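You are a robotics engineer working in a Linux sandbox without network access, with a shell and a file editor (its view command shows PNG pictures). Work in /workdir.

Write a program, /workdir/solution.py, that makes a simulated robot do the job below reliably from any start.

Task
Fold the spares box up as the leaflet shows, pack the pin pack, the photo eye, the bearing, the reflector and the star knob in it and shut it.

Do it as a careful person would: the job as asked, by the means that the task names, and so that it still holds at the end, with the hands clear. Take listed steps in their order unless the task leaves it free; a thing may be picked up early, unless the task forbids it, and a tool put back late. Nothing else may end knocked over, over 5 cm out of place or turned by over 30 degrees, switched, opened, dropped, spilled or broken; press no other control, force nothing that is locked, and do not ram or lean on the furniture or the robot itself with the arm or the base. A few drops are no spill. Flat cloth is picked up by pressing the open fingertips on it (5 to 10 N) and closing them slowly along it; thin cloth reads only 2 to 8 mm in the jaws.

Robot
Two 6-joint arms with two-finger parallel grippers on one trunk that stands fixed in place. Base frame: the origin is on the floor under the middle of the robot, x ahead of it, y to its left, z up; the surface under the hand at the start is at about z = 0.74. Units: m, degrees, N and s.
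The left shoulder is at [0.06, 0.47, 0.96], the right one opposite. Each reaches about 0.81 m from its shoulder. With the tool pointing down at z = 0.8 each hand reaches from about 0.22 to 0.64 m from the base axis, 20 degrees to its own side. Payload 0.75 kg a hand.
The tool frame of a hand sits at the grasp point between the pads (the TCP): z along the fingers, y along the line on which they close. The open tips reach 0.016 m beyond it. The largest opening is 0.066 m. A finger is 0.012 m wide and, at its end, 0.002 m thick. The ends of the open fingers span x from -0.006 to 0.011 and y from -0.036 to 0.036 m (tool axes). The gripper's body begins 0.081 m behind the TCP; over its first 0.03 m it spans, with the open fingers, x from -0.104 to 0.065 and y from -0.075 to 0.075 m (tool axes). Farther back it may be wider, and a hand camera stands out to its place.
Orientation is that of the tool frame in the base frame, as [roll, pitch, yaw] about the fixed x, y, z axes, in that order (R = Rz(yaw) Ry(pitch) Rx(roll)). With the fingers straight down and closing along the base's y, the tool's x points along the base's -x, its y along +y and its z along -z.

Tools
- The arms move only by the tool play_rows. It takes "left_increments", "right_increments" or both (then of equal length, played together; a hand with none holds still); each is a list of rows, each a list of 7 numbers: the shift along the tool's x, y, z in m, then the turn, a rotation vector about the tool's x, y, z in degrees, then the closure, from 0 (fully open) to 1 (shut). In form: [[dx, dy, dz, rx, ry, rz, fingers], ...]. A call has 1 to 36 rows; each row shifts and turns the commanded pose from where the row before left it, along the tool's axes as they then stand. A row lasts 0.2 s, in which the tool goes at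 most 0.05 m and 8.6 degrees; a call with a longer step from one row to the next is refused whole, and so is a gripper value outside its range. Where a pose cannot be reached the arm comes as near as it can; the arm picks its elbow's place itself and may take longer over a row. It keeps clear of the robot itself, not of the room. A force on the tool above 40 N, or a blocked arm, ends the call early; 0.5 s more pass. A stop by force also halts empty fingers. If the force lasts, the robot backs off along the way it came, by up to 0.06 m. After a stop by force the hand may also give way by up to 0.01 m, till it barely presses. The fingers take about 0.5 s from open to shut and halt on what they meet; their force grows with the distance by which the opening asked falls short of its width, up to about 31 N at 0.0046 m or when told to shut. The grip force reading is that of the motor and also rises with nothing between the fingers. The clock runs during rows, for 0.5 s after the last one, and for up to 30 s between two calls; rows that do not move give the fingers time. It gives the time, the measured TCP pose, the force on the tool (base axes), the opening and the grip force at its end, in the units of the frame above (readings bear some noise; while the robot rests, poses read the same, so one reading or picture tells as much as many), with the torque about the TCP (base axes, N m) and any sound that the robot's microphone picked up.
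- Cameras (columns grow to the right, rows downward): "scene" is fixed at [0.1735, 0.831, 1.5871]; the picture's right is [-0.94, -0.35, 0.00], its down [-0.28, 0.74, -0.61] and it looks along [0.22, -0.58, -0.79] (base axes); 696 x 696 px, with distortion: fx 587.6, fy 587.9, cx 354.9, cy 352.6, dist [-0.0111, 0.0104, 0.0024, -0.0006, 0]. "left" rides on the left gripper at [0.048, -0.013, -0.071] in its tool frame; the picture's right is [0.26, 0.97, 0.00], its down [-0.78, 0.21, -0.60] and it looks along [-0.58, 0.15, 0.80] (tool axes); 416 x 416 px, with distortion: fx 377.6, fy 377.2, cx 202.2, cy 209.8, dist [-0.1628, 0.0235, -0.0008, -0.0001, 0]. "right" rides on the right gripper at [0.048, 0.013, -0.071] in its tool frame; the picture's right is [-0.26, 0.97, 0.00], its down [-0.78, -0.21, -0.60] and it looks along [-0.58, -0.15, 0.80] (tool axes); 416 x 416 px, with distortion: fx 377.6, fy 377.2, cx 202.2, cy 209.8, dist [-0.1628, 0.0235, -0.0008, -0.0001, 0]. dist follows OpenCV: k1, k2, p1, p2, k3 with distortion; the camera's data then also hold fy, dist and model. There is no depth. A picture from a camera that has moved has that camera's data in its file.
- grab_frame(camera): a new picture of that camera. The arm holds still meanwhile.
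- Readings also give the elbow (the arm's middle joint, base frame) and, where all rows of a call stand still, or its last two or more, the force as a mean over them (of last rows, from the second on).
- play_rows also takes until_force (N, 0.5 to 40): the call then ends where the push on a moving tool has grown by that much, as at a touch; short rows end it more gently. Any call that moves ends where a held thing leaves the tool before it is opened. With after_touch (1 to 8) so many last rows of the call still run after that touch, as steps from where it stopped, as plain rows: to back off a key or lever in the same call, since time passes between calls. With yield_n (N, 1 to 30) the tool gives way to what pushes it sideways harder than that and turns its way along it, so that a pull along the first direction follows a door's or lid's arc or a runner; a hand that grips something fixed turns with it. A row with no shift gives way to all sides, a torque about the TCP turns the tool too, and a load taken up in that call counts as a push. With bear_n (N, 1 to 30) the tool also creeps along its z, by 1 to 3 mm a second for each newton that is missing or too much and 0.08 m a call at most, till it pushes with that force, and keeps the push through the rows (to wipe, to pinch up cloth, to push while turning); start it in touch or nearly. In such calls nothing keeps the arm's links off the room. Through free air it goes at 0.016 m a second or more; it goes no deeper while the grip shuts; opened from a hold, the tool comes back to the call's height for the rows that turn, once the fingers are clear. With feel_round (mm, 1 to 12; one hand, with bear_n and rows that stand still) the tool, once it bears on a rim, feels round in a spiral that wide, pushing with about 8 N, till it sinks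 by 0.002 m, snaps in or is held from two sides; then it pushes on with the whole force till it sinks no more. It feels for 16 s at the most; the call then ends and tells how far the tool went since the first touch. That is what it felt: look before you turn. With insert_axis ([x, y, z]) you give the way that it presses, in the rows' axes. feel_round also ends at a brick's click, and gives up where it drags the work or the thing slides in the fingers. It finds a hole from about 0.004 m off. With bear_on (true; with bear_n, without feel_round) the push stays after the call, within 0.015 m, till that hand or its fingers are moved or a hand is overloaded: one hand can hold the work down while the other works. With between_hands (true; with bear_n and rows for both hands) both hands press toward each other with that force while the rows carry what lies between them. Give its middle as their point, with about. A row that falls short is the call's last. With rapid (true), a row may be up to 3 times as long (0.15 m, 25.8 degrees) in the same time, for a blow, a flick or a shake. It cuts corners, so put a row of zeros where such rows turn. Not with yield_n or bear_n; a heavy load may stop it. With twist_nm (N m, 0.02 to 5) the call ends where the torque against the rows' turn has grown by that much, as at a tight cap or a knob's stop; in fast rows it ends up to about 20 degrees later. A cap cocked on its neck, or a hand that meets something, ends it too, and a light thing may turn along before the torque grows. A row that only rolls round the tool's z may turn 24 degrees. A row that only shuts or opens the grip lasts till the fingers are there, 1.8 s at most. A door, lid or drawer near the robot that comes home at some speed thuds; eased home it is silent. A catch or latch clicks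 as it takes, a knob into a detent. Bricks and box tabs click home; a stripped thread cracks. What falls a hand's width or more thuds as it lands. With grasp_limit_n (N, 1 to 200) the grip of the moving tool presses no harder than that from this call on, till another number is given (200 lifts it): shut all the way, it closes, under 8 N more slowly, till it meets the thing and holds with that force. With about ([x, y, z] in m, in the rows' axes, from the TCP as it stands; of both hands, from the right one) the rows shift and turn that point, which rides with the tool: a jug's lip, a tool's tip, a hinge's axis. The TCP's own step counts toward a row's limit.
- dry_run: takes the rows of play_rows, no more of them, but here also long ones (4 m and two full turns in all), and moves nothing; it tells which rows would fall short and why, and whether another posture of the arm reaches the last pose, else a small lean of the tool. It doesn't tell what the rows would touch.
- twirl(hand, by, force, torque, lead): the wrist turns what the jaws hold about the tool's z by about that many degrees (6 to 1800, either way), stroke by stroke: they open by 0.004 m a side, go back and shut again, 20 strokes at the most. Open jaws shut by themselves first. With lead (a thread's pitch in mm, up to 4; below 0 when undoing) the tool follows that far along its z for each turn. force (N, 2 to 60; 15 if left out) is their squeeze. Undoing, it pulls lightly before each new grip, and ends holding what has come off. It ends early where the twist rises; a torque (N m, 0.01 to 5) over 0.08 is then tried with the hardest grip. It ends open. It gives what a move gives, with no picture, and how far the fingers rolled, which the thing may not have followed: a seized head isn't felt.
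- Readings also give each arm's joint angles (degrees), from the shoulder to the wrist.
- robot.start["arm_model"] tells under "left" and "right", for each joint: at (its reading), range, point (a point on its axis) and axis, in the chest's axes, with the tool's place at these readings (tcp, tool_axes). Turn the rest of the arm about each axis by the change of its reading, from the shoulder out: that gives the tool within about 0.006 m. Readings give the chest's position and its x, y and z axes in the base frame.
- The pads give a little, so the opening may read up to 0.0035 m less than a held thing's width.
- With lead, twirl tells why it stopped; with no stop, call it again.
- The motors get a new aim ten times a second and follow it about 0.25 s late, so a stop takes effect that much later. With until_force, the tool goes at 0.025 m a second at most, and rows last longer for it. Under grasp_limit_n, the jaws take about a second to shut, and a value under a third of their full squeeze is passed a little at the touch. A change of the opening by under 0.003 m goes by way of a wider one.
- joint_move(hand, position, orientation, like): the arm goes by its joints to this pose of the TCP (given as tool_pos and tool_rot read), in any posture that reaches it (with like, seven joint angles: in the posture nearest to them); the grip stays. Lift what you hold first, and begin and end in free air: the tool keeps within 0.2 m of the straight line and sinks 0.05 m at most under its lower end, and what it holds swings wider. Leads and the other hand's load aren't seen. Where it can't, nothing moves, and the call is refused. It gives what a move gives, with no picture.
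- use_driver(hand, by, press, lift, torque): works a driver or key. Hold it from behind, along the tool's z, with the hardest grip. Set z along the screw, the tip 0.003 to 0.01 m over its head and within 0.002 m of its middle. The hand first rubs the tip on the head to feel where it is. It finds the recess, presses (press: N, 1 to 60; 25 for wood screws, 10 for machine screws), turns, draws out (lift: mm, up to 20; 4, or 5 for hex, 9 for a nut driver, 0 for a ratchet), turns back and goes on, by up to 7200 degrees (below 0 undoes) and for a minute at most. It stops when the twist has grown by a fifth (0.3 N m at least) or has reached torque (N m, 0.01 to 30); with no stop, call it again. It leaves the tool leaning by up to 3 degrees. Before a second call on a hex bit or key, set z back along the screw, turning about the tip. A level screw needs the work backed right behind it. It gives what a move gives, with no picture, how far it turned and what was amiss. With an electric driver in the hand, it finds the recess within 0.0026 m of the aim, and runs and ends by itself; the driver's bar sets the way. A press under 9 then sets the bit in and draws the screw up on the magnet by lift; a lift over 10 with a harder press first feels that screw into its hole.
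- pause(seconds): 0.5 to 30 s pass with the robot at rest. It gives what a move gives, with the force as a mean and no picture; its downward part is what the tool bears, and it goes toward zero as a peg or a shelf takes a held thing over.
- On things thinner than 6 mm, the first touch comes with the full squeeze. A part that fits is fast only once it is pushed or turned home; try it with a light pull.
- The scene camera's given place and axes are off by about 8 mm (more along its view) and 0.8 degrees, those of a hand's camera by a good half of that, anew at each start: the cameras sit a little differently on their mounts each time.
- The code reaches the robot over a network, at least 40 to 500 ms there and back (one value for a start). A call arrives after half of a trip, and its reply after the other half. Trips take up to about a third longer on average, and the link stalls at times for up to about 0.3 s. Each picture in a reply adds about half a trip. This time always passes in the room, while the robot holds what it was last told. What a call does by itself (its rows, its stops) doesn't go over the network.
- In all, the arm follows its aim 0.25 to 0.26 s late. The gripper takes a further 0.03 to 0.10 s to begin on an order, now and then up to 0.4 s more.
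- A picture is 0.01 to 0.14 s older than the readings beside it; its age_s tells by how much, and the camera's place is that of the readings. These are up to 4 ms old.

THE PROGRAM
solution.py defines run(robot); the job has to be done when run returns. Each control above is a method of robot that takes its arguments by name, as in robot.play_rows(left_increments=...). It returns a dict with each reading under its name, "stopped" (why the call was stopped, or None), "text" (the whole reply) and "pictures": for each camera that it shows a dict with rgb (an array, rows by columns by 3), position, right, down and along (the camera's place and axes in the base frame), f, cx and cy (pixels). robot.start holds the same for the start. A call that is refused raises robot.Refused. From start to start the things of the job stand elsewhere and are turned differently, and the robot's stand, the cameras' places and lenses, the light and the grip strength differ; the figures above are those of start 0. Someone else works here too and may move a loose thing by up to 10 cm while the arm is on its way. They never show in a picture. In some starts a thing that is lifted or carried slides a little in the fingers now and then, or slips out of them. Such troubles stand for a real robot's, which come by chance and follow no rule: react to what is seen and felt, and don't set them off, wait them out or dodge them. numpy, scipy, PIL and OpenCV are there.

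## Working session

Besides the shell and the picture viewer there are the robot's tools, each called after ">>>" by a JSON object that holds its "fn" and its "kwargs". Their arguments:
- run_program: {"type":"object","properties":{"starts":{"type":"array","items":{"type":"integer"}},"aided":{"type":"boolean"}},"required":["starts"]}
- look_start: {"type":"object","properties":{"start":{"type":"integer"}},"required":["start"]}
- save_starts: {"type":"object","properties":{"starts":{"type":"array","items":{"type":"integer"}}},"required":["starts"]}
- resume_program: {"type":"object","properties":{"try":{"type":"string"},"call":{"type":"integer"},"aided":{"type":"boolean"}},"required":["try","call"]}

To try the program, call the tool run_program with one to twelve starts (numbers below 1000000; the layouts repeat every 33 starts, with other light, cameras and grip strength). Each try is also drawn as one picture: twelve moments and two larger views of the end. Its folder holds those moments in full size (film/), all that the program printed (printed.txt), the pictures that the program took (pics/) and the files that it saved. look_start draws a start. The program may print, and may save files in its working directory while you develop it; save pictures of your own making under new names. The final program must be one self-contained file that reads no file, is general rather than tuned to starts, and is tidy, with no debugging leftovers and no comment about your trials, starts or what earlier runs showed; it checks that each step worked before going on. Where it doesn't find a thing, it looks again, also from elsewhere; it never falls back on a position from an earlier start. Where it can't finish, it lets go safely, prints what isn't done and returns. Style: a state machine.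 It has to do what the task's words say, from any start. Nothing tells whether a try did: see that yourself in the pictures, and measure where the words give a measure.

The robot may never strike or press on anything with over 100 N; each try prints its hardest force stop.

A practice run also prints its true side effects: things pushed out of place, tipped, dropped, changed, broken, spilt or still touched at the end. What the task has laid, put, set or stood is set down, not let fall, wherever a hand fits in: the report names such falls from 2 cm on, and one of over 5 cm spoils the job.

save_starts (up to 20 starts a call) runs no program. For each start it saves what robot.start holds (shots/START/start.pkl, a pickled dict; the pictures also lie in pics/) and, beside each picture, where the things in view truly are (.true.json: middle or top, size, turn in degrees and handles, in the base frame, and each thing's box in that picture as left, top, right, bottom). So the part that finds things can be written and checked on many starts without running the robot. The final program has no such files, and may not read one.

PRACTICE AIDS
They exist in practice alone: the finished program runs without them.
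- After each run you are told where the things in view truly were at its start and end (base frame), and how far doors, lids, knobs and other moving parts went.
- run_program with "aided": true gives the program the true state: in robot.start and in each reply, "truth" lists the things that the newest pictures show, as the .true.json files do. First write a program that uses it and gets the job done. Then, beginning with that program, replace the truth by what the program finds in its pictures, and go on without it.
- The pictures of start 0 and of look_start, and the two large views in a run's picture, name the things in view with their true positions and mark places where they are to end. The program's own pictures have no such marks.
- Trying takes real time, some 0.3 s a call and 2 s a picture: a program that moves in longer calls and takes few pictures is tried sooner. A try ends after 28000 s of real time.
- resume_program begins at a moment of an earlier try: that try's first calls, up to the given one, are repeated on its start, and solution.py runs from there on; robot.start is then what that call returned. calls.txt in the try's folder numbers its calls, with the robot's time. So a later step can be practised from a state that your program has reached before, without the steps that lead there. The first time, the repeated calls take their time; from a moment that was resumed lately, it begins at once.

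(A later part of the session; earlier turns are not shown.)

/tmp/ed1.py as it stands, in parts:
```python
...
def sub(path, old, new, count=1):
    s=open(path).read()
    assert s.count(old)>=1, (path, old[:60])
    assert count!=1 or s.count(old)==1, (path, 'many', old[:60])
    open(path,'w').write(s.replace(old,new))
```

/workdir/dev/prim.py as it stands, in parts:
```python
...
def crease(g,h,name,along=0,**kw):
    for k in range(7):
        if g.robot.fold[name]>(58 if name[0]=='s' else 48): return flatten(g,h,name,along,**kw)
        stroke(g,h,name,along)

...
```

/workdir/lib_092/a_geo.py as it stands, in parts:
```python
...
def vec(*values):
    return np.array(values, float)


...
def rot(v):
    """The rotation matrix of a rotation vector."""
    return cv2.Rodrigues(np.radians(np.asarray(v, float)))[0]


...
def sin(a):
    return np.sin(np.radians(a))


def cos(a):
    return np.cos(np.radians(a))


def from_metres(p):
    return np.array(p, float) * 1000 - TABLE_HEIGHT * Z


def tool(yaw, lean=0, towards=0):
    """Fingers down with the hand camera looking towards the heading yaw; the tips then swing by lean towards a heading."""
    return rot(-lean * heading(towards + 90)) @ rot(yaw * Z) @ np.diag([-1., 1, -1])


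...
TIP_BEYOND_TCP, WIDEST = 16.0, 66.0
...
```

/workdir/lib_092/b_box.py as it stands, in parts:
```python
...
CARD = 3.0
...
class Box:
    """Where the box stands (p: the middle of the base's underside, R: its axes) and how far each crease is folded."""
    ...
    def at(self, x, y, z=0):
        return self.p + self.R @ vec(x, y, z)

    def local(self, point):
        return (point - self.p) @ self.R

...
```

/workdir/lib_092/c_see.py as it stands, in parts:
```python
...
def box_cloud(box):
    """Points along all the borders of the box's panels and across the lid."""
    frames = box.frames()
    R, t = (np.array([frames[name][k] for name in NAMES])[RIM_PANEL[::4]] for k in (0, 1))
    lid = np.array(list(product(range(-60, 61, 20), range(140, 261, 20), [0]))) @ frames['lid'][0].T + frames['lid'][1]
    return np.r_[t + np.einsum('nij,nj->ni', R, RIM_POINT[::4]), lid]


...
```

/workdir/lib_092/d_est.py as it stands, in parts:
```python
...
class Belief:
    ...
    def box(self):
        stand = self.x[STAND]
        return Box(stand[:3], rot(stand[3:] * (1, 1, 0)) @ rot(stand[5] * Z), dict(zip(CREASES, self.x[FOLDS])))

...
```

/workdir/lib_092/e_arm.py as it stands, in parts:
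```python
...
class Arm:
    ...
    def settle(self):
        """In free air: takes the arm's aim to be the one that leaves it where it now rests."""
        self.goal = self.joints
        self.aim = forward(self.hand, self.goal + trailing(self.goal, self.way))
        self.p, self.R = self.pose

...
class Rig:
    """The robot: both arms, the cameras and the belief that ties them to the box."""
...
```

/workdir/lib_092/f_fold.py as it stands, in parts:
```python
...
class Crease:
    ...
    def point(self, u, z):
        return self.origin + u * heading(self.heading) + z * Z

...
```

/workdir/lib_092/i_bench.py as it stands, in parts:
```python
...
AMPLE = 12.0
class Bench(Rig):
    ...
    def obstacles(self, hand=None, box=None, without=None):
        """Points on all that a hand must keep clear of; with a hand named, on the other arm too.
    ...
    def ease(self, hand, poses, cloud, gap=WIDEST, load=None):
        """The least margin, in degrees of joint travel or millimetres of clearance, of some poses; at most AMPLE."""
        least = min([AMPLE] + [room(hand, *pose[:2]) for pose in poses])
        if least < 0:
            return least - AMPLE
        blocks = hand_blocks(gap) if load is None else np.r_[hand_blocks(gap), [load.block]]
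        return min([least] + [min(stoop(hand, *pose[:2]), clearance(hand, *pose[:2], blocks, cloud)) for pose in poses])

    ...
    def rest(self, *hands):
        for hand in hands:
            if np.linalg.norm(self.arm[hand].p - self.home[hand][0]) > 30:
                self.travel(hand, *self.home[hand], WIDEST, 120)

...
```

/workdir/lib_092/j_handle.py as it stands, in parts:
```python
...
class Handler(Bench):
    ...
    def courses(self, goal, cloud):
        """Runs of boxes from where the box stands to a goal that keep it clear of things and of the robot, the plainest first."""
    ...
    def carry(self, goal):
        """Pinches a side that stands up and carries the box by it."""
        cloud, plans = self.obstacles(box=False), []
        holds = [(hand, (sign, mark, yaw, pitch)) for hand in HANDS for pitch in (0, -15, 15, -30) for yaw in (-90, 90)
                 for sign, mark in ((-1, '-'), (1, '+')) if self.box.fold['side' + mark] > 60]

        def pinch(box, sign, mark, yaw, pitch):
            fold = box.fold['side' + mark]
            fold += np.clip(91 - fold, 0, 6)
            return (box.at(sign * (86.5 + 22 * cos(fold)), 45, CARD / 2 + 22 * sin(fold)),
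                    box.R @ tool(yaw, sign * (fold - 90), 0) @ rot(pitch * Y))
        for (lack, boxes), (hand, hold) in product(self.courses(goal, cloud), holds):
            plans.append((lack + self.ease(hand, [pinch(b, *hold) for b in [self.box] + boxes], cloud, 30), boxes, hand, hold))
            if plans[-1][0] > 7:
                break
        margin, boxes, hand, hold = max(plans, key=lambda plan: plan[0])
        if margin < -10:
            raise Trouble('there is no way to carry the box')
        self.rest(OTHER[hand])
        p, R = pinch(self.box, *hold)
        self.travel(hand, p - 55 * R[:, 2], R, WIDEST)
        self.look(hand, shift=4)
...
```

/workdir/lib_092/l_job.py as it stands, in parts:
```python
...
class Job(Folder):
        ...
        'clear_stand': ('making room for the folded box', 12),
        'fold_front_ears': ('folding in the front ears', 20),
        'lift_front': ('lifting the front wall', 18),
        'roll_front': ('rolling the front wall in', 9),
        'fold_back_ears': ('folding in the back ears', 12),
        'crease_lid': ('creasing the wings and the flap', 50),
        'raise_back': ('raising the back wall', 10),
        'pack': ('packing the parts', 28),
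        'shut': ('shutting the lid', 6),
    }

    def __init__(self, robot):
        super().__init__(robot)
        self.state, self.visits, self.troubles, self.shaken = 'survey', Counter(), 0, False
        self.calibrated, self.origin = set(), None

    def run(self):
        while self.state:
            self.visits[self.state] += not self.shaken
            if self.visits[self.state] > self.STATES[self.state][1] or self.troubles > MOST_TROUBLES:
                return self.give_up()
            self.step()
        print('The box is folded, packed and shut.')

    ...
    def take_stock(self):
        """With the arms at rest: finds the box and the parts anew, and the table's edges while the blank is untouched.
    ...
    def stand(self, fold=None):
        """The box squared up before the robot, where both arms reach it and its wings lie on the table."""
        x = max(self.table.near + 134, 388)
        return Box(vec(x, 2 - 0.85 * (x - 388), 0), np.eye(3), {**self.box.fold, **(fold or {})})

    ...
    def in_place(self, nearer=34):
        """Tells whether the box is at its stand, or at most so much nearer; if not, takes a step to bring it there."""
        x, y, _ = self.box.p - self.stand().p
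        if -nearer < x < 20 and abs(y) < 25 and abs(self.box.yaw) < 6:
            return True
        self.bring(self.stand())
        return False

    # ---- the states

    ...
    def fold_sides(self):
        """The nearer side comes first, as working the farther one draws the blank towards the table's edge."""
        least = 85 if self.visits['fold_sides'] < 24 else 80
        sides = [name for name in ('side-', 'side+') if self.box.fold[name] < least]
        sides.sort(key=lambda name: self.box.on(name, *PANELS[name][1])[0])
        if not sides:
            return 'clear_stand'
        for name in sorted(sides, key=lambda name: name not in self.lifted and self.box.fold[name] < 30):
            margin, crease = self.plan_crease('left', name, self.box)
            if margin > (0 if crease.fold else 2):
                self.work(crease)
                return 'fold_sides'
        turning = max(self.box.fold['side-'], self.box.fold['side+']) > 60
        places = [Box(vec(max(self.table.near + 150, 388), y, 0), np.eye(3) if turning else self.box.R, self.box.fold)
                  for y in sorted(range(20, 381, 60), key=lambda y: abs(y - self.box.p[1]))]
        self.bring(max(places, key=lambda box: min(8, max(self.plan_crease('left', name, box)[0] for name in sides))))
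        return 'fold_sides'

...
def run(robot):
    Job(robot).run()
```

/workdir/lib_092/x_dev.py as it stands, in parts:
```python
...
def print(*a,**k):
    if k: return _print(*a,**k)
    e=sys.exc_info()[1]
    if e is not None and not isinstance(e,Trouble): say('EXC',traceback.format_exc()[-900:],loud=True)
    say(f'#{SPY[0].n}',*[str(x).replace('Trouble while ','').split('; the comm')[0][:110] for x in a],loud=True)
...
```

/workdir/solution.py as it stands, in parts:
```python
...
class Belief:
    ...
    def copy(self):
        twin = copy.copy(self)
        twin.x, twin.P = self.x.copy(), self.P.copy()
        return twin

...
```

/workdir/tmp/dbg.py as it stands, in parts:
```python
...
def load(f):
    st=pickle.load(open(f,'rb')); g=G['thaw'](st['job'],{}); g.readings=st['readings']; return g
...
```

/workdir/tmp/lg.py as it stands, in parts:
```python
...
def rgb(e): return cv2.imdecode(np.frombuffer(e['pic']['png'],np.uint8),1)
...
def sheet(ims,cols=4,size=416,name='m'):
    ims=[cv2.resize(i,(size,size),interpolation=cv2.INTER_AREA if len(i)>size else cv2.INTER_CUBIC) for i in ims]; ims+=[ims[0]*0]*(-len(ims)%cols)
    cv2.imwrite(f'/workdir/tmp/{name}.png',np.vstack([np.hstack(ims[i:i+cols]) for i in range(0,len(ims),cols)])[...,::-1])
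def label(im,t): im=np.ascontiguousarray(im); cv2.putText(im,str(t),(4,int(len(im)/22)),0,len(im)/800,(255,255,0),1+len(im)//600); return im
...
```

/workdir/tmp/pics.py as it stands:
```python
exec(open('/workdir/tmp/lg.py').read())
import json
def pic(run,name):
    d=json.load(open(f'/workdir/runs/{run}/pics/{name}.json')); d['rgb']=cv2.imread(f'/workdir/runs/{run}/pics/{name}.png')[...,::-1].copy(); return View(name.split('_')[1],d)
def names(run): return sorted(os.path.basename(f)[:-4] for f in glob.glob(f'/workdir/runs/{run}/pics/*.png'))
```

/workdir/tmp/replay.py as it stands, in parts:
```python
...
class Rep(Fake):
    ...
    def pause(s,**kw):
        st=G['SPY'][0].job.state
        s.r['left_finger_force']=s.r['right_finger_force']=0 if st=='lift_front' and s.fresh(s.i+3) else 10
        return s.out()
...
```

```bash
cd /workdir && python - <<'EOF'
exec(open('/tmp/ed1.py').read())
sub('lib/l_job.py','''        """Tells whether the box is at its stand, or at most so much nearer; if not, takes a step to bring it there."""
        x, y, _ = self.box.p - self.stand().p
        if -nearer < x < 20 and abs(y) < 25 and abs(self.box.yaw) < 6:
''','''        """Tells whether the box is at its stand, or at most so much nearer; if not, takes a step to bring it there.

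        With its lid up the box is awkward to carry, so it may then stand farther off, as long as the work goes well.
        """
        x, y, _ = self.box.p - self.stand().p
        slack = 1.6 if self.state in ('pack', 'shut') and self.stuck < 2 else 1
        if -nearer < x < 20 * slack and abs(y) < 25 * slack and abs(self.box.yaw) < 6 * slack:
''')
sub('lib/l_job.py','''            if margin > (0 if crease.fold else 2):
''','''            if margin > (0 if crease.fold else 2) and self.stuck < 3:
''')
sub('lib/l_job.py',"""'shut': ('shutting the lid', 6),""","""'shut': ('shutting the lid', 8),""")
sub('lib/j_handle.py','''        """Pinches a side that stands up and carries the box by it."""
        cloud, plans = self.obstacles(box=False), []
        holds = [(hand, (sign, mark, yaw, pitch)) for hand in HANDS for pitch in (0, -15, 15, -30) for yaw in (-90, 90)
                 for sign, mark in ((-1, '-'), (1, '+')) if self.box.fold['side' + mark] > 60]

        def pinch(box, sign, mark, yaw, pitch):
            fold = box.fold['side' + mark]
            fold += np.clip(91 - fold, 0, 6)
            return (box.at(sign * (86.5 + 22 * cos(fold)), 45, CARD / 2 + 22 * sin(fold)),
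                    box.R @ tool(yaw, sign * (fold - 90), 0) @ rot(pitch * Y))
        for (lack, boxes), (hand, hold) in product(self.courses(goal, cloud), holds):
            plans.append((lack + self.ease(hand, [pinch(b, *hold) for b in [self.box] + boxes], cloud, 30), boxes, hand, hold))
''','''        """Pinches a side that stands up and carries the box by it. The hand keeps away from a lid that is up."""
        cloud, plans = self.obstacles(box=False), []
        lid = np.array([point for point in box_cloud(self.box) if point[2] > 70 and self.box.fold['back'] > 20])
        holds = [(hand, (sign, mark, yaw, pitch, y)) for y in ((15, -15) if len(lid) else (45,))
                 for hand in HANDS for pitch in (0, -15, 15, -30) for yaw in (-90, 90)
                 for sign, mark in ((-1, '-'), (1, '+')) if self.box.fold['side' + mark] > 60]

        def pinch(box, sign, mark, yaw, pitch, y):
            fold = box.fold['side' + mark]
            fold += np.clip(91 - fold, 0, 6)
            return (box.at(sign * (86.5 + 22 * cos(fold)), y, CARD / 2 + 22 * sin(fold)),
                    box.R @ tool(yaw, sign * (fold - 90), 0) @ rot(pitch * Y))

        def headroom(hand, p, R):
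            return self.ease(hand, [(p, R), (p - 55 * R[:, 2], R)], lid) if len(lid) else AMPLE
        for (lack, boxes), (hand, hold) in product(self.courses(goal, cloud), holds):
            poses = [pinch(b, *hold) for b in [self.box] + boxes]
            plans.append((lack + min(self.ease(hand, poses, cloud, 30), headroom(hand, *poses[0])), boxes, hand, hold))
''')
EOF
grep -n "^AMPLE\|AMPLE =" lib/*.py; grep -n "def clearance" -A16 lib/*.py | cut -c1-170; grep -n "def hand_blocks" -A10 lib/*.py | cut -c1-170
cat > dev/e_slack.py <<'EOF'

def wake(g):
    g.readings=g.robot.pause(seconds=0.5)
    for a in g.arm.values(): a.gap=a.order=min(a.opening,WIDEST); a.settle()
def tell(g,tag):
    s=g.robot; g.rest('right','left'); g.take_stock(); a=g.box
    say(f'#{s.n}',tag,'box',a.p[:2],round(a.yaw,1),'true',from_metres(s.box['centre'])[:2],s.box['yaw'],{k:(round(a.fold[k]),round(s.fold[k])) for k in ('back','lid','flap','wing-','wing+')},loud=True)
_mv=Rig.move
def main(g):
    wake(g); tell(g,'start'); st=g.stand()
    tv=g.travel
    def tv2(hand,p,R,*a,**k): say('travel',hand,g.box.local(p),'z',R[:,2]@g.box.R,'x',R[:,0]@g.box.R,loud=True); return tv(hand,p,R,*a,**k)
    g.travel=tv2; t=time.process_time()
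    g.carry(Box(st.p+vec(*OFF[:2],0),rot(OFF[2]*Z),g.box.fold)); del g.travel; say('cpu',time.process_time()-t,loud=True); tell(g,'carried')
    g.in_place=lambda *a:True
    g.run()
OFF=(-10,-36,9)
EOF
./mk -r 085_start212/ck_575 -e dev/e_slack.py; python - <<'EOF'
import pickle
st=pickle.load(open('/workdir/runs/085_start212/ck_575.pkl','rb')); print(st['readings']['time'])
EOF
sed -n 572,579p runs/085_start212/calls.txt
```

```text
lib/i_bench.py:5:AMPLE = 12.0
lib/a_geo.py:152:def clearance(hand, p, R, blocks, cloud):
lib/a_geo.py-153-    """How far a reachable pose keeps hand and forearm from a cloud of points, the robot's body and the table."""
lib/a_geo.py-154-    corners = block_corners(blocks, p, R)
lib/a_geo.py-155-    body = np.maximum(corners[..., 0] - BODY_FRONT, corners[..., 2] - BODY_TOP).min()
lib/a_geo.py-156-    local = ((cloud - p) @ R)[:, None]
lib/a_geo.py-157-    things = np.linalg.norm(np.maximum(0, np.maximum(blocks[:, 0] - local, local - blocks[:, 1])), axis=2).min()
lib/a_geo.py-158-    elbow, wrist = chain(hand, inverse(hand, p, R))[0][2:4]
lib/a_geo.py-159-    return min(body, corners[3:7, :, 2].min(), things - 3, distance_to_line(cloud, elbow, wrist).min() - LINK_RADIUS)
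lib/a_geo.py:134:def hand_blocks(gap):
lib/a_geo.py-135-    """Blocks (lowest and highest corner, in tool axes from the fingertips) that hold the fingers, gripper and camera."""
lib/a_geo.py-136-    half = gap / 2
lib/a_geo.py-137-    return np.array([((-6, -half - 8, -14), (11, half + 8, 0)), ((-8, -half - 19, -40), (11, half + 19, -14)),
lib/a_geo.py-138-                     ((-12, -0.6 * half - 30, -97), (12, 0.6 * half + 30, -40)), ((-25, -75, -135), (25, 75, -97)),
lib/a_geo.py-139-                     ((-104, -27, -150), (-25, 27, -100)), ((25, -32, -110), (65, 32, -73)), ((-35, -35, -230), (35, 35, -135))])
lib/a_geo.py-140-
lib/a_geo.py-141-
lib/a_geo.py-142-def block_corners(blocks, p, R):
lib/a_geo.py-143-    return p + (blocks[:, :1] + CORNERS * (blocks[:, 1:] - blocks[:, :1])) @ R.T
lib/a_geo.py-144-
1192.8
572 1189.7 s play_rows
573 1190.8 s play_rows
574 1192.8 s play_rows
575 1193.0 s grab_frame
576 1197.4 s play_rows
577 1201.4 s play_rows
578 1201.6 s grab_frame
579 1202.0 s grab_frame
```

>>> {"fn": "resume_program", "kwargs": {"try": "085_start212", "call": 575, "aided": true}}

```text
start 212: the program ran to its end; ended at 1223 s after 13 calls; force stops 1, the hardest at 40 N; side effects: pin pack was let fall 4 cm into its place; star knob was let fall 5 cm into its place; picture: runs/094_start212/film.png
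truly, at the start (base frame, m): spares box middle [0.414, 0.349, 0.741], turned -4.0 degrees; pin pack middle [0.369, 0.097, 0.751], turned -164.0 degrees; spares box inside top [0.414, 0.351, 0.743], turned -4.0 degrees; photo eye middle [0.289, 0.021, 0.75], turned -103.0 degrees; bearing middle [0.412, -0.018, 0.748], turned -119.0 degrees; reflector middle [0.272, 0.135, 0.748], turned 33.0 degrees; star knob middle [0.627, 0.235, 0.752], turned -70.0 degrees; spares box left side middle [0.305, 0.357, 0.741], turned to 0.0 degrees (shut 90.0, open 0.0); spares box left front ear middle [0.298, 0.253, 0.741], turned to -0.0 degrees (shut 90.0, open 0.0); spares box front wall middle [0.407, 0.248, 0.741], turned to -0.0 degrees (shut 90.0, open 0.0); spares box wall top middle [0.405, 0.222, 0.741], turned to -0.0 degrees (shut 90.0, open 0.0); spares box inner wall middle [0.403, 0.197, 0.741], turned to 0.0 degrees (shut 90.0, open 0.0); spares box left back ear middle [0.313, 0.458, 0.741], turned to 0.0 degrees (shut 90.0, open 0.0); spares box back wall middle [0.421, 0.451, 0.741], turned to -0.0 degrees (shut 90.0, open 0.0); spares box right side middle [0.523, 0.342, 0.741], turned to 0.0 degrees (shut 90.0, open 0.0); spares box right front ear middle [0.515, 0.238, 0.741], turned to -0.0 degrees (shut 90.0, open 0.0)
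truly, at the end (base frame, m): spares box middle [0.378, -0.039, 0.741], turned 9.0 degrees; pin pack middle [0.323, -0.039, 0.754], turned -76.0 degrees; spares box inside top [0.378, -0.037, 0.743], turned 9.0 degrees; photo eye middle [0.37, -0.058, 0.753], turned -88.0 degrees; bearing middle [0.423, -0.058, 0.751], turned -72.0 degrees; reflector middle [0.422, -0.007, 0.751], turned 94.0 degrees; star knob middle [0.366, -0.001, 0.755], turned -129.0 degrees; spares box left lid wing middle [0.275, 0.104, 0.836], turned to 100.6 degrees (shut 90.0, open 0.0); spares box lid flap middle [0.343, 0.177, 0.89], turned to 54.3 degrees (shut 90.0, open 0.0); spares box left front ear middle [0.333, -0.123, 0.764], turned to 89.6 degrees (shut 90.0, open 0.0); spares box lid middle [0.351, 0.126, 0.822], turned to 1.8 degrees (shut 90.0, open 0.0); spares box left side middle [0.293, -0.052, 0.764], turned to 90.8 degrees (shut 90.0, open 0.0); spares box wall top middle [0.39, -0.114, 0.787], turned to 80.5 degrees (shut 90.0, open 0.0); spares box front wall middle [0.391, -0.117, 0.764], turned to 89.4 degrees (shut 90.0, open 0.0); spares box inner wall middle [0.39, -0.11, 0.765], turned to 98.5 degrees (shut 90.0, open 0.0); spares box left back ear middle [0.306, 0.022, 0.764], turned to 100.4 degrees (shut 90.0, open 0.0)
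truly, parts that move: spares box left side turns from 90 (shut) to 0 (open) degrees: 0 at the start, 0 to 150.7 on the way, 90.8 at the end; spares box left front ear turns from 90 (shut) to 0 (open) degrees: -0 at the start, -45.2 to 143.8 on the way, 89.6 at the end; spares box front wall turns from 90 (shut) to 0 (open) degrees: -0 at the start, -0.2 to 89.9 on the way, 89.4 at the end; spares box wall top turns from 90 (shut) to 0 (open) degrees: -0 at the start, -0.1 to 97.4 on the way, 80.5 at the end; spares box inner wall turns from 90 (shut) to 0 (open) degrees: 0 at the start, -0.1 to 109.2 on the way, 98.5 at the end; spares box left back ear turns from 90 (shut) to 0 (open) degrees: 0 at the start, -45.1 to 172 on the way, 100.4 at the end; spares box back wall turns from 90 (shut) to 0 (open) degrees: -0 at the start, -0.5 to 91 on the way, 41.4 at the end; spares box right side turns from 90 (shut) to 0 (open) degrees: 0 at the start, 0 to 156.5 on the way, 88.7 at the end
#578 start box [378.7 -13.3] 3.9 true [376. -18.] 4.0 {'back': (46, 42), 'lid': (-2, 2), 'flap': (49, 54), 'wing-': (109, 101), 'wing+': (98, 98)}
travel right [-85.2 -29.2  76.6] z [-0.   0.3 -1. ] x [-0.  -1.  -0.3]
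cpu 7.056389518
#588 carried box [380.2 -35.6] 8.7 true [378. -39.] 9.0 {'back': (45, 41), 'lid': (-2, 2), 'flap': (46, 54), 'wing-': (108, 101), 'wing+': (98, 98)}
Traceback (most recent call last):
  File "solution.py", line 2557, in run
    try: main(g) if 'main' in globals() else g.run()
         ~~~~^^^
  File "solution.py", line 2578, in main
    g.run()
    ~~~~~^^
  File "solution.py", line 2146, in run
    self.step()
    ~~~~~~~~~^^
  File "solution.py", line 2505, in g
    if before: before(self,*a,**k)
               ~~~~~~^^^^^^^^^^^^^
  File "solution.py", line 2539, in stepping
    pickle.dump(dict(job=freeze(g,{}),readings=slim(g.readings),n=s.n,fold=s.fold,box=s.box,parts=s.parts),open(f'ck_{s.n}.pkl','wb'))
    ~~~~~~~~~~~^^^^^^^^^^^^^^^^^^^^^^^^^^^^^^^^^^^^^^^^^^^^^^^^^^^^^^^^^^^^^^^^^^^^^^^^^^^^^^^^^^^^^^^^^^^^^^^^^^^^^^^^^^^^^^^^^^^^^^^
AttributeError: Can't get local object 'main.<locals>.<lambda>'

END #588 t=1222 real 46s cpu 8s shut {'survey': 1, 'calibrate': 2, 'make_room': 1, 'fold_sides': 11, 'clear_stand': 4, 'fold_front_ears': 5, 'lift_front': 2, 'roll_front': 2, 'fold_back_ears': 3, 'crease_lid': 12, 'raise_back': 3, 'pack': 9, 'shut': 2}
```

```bash
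cd /workdir; cat tmp/fake.py | cut -c1-220 | tail -40
```

```text
        return s.out()
    def pause(s,**kw): return s.out()
    def grab_frame(s,camera):
        P=dict(s.start['pictures'][camera]); s.pics+=1; P['rgb']=P['rgb'][:8,:8]
        if camera!='scene':
            R=s.R(camera)
            for k,v in s.seat[camera].items(): P[k]=list(R@v+(np.array(s.r[camera+'_tool_pos']) if k=='position' else 0))
        return dict(s.out(),pictures={camera:P})
if __name__=='__main__':
    os.makedirs('/tmp/f',exist_ok=True); os.chdir('/tmp/f'); G={}; exec(compile(open('/workdir/solution.py').read(),'solution.py','exec'),G)
    def fit(s,v,w=0): s.matched=np.full(15,100); s.missed=np.zeros(15,int); s.merit=0; return s
    G['Belief'].fit=fit; G['Belief'].fit_fingertips=lambda s,v:True; G['Belief'].take_in=lambda *a:None; G['search_box']=lambda v,b,y:[b]; G['Bench'].spot=lambda s,p,v,r,l=0:True
    J=G['Job']; fm=G['from_metres']
    def stock(g):
        if g.box_found: return
        t=f.truth['spares box']; g.belief.expect_box(fm(t['centre']),t['yaw']); g.box_found=True
        if n in (0,5,14):
            g.table.right={0:-310,5:-338,14:-216}[n]
            if n: T=g.table; T.front=np.array([(620 if n==5 else 720,y,0) for y in (range(-30,480,16) if n==5 else range(270,750,16))],float); T.leaflet=np.concatenate([T.front+(0.3*z,0,z) for z in range(0,330,25)])
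        for p in g.parts:
            t=f.truth.get(p.name,{'centre':[.33,-.2,0],'yaw':0}); p.p=fm(t['centre'])*(1,1,0); p.yaw=t['yaw']
        if JIT:
            global rng; rng=np.random.default_rng(JIT*100+n); g.belief.expect_box(g.box.p+rng.normal(0,10,3),g.box.yaw+rng.normal(0,4)); hull=G['hull_of'](G['box_cloud'](g.box))
            for p in g.parts:
                for _ in range(50):
                    q=p.p+rng.normal(0,25,3)*(1,1,0); yw=p.yaw+rng.normal(0,15); pts=p.points(q,yw); ob=g.obstacles(box=False,without=p)
                    if g.table.margin(pts).min()>20 and G['outside'](hull,pts).min()>15 and np.linalg.norm(ob[:,None,:2]-pts[:,:2],axis=2).min()>30 and np.linalg.norm(q[:2]-(60,-470))<max(650,np.linalg.norm(p.p[:2]-(60,-
    JIT=int(os.environ.get('JIT',0))
    J.take_stock=stock
    take=J.take
    def take2(g,part,gr): f.min[gr.hand]=part.width; return take(g,part,gr)
    J.take=take2; sd=J.set_down
    def sd2(g,h,*a): sd(g,h,*a); f.min[h]=2; G['say']('   down',a[0])
    J.set_down=sd2; roll=J.roll; J.roll=lambda g:(roll(g),setattr(g,'clicks',2))
    G['MOST_TROUBLES']=5; G['ASSIST']=False
    for n in map(int,sys.argv[1:]):
        os.system(f'rm -rf /tmp/f/{n}; mkdir -p /tmp/f/{n}'); os.chdir(f'/tmp/f/{n}')
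        f=Fake(n); G['LOG']=open(f'/tmp/f/log{n}.txt','w'); out=[]; G['_print']=lambda *a,**k:print(*a,**k) if k else out.append(' '.join(map(str,a)))
        G['run'](f); L=open(f'/tmp/f/log{n}.txt').read()
        print(n,'rows',f.rows,'pics',f.pics,'shifts',L.count(' take ')-L.count(' stow '),'carry',L.count(' carry '),'drag',L.count(' drag '),' | '.join(dict.fromkeys(o.split(' ',1)[1][:400] if 'END' not in o else o.split
```

```bash
cd /workdir && mv lib lib_untested && cp -r lib_092 lib && ./mk final && cmp solution.py runs/092_start124/solution.py && echo "identical to tested file"; grep -n -i -E "truth|pickle|open\(|debug|TODO|start [0-9]" solution.py | head; cat > tmp/packed.py <<'EOF'
exec(open('/workdir/tmp/pics.py').read())
ims=[]
for s in (125,127,129,130,131,134):
    run=f'092_start{s}'; N=[n for n in names(run) if 'scene' not in n]
    for n in N[-5:-2]: ims.append(label(pic(run,n).rgb.copy(),f'{s} {n}'))
sheet(ims,cols=6,size=280)
EOF
python tmp/packed.py
```

```text
identical to tested file
```

View /workdir/tmp/m.png

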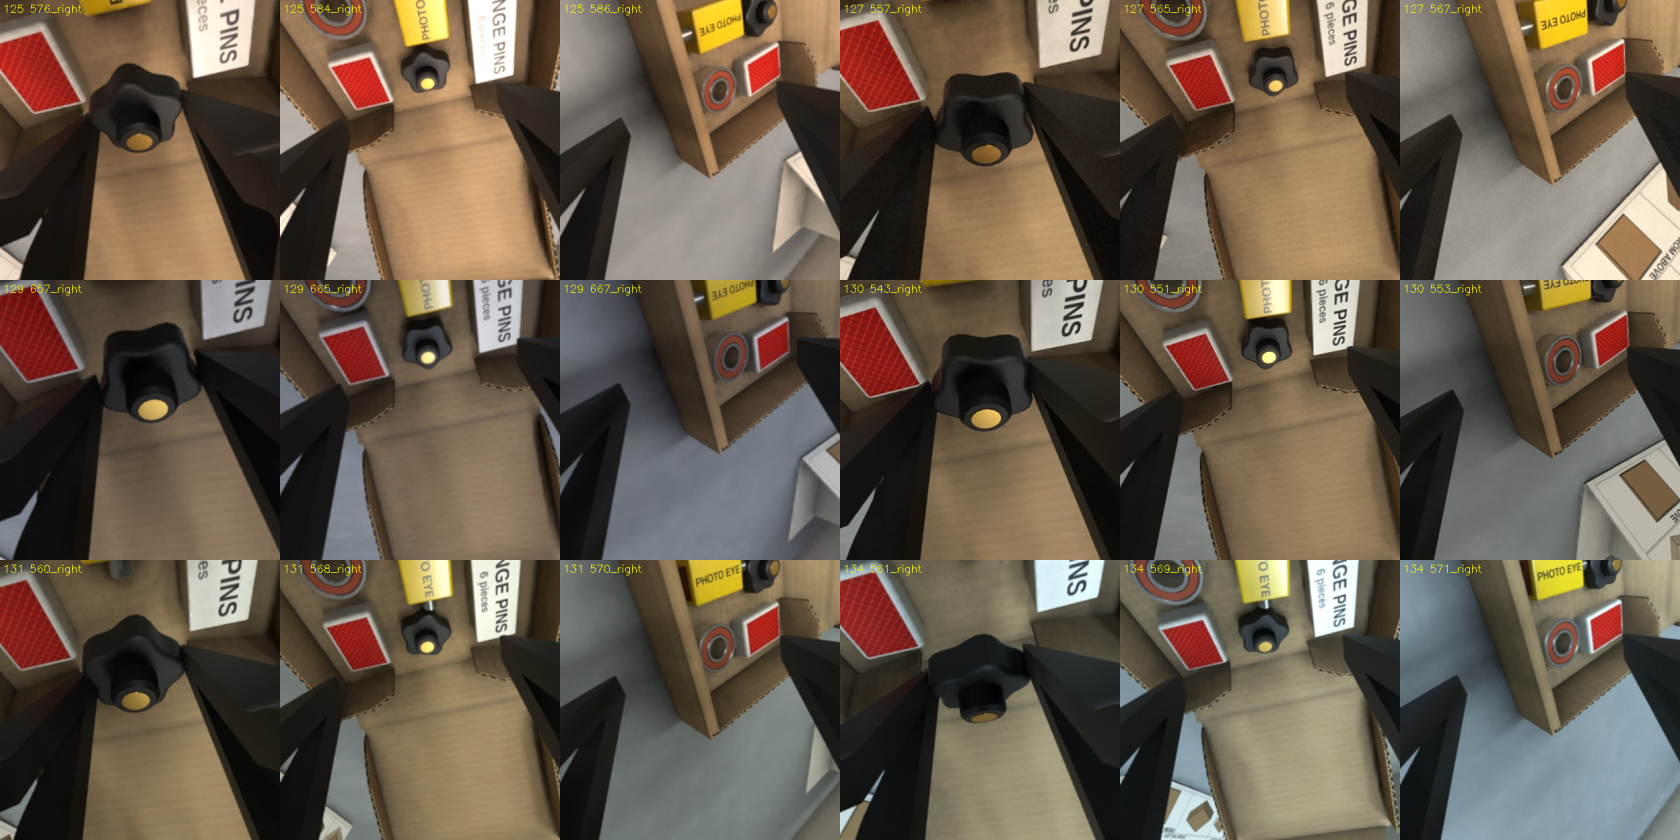

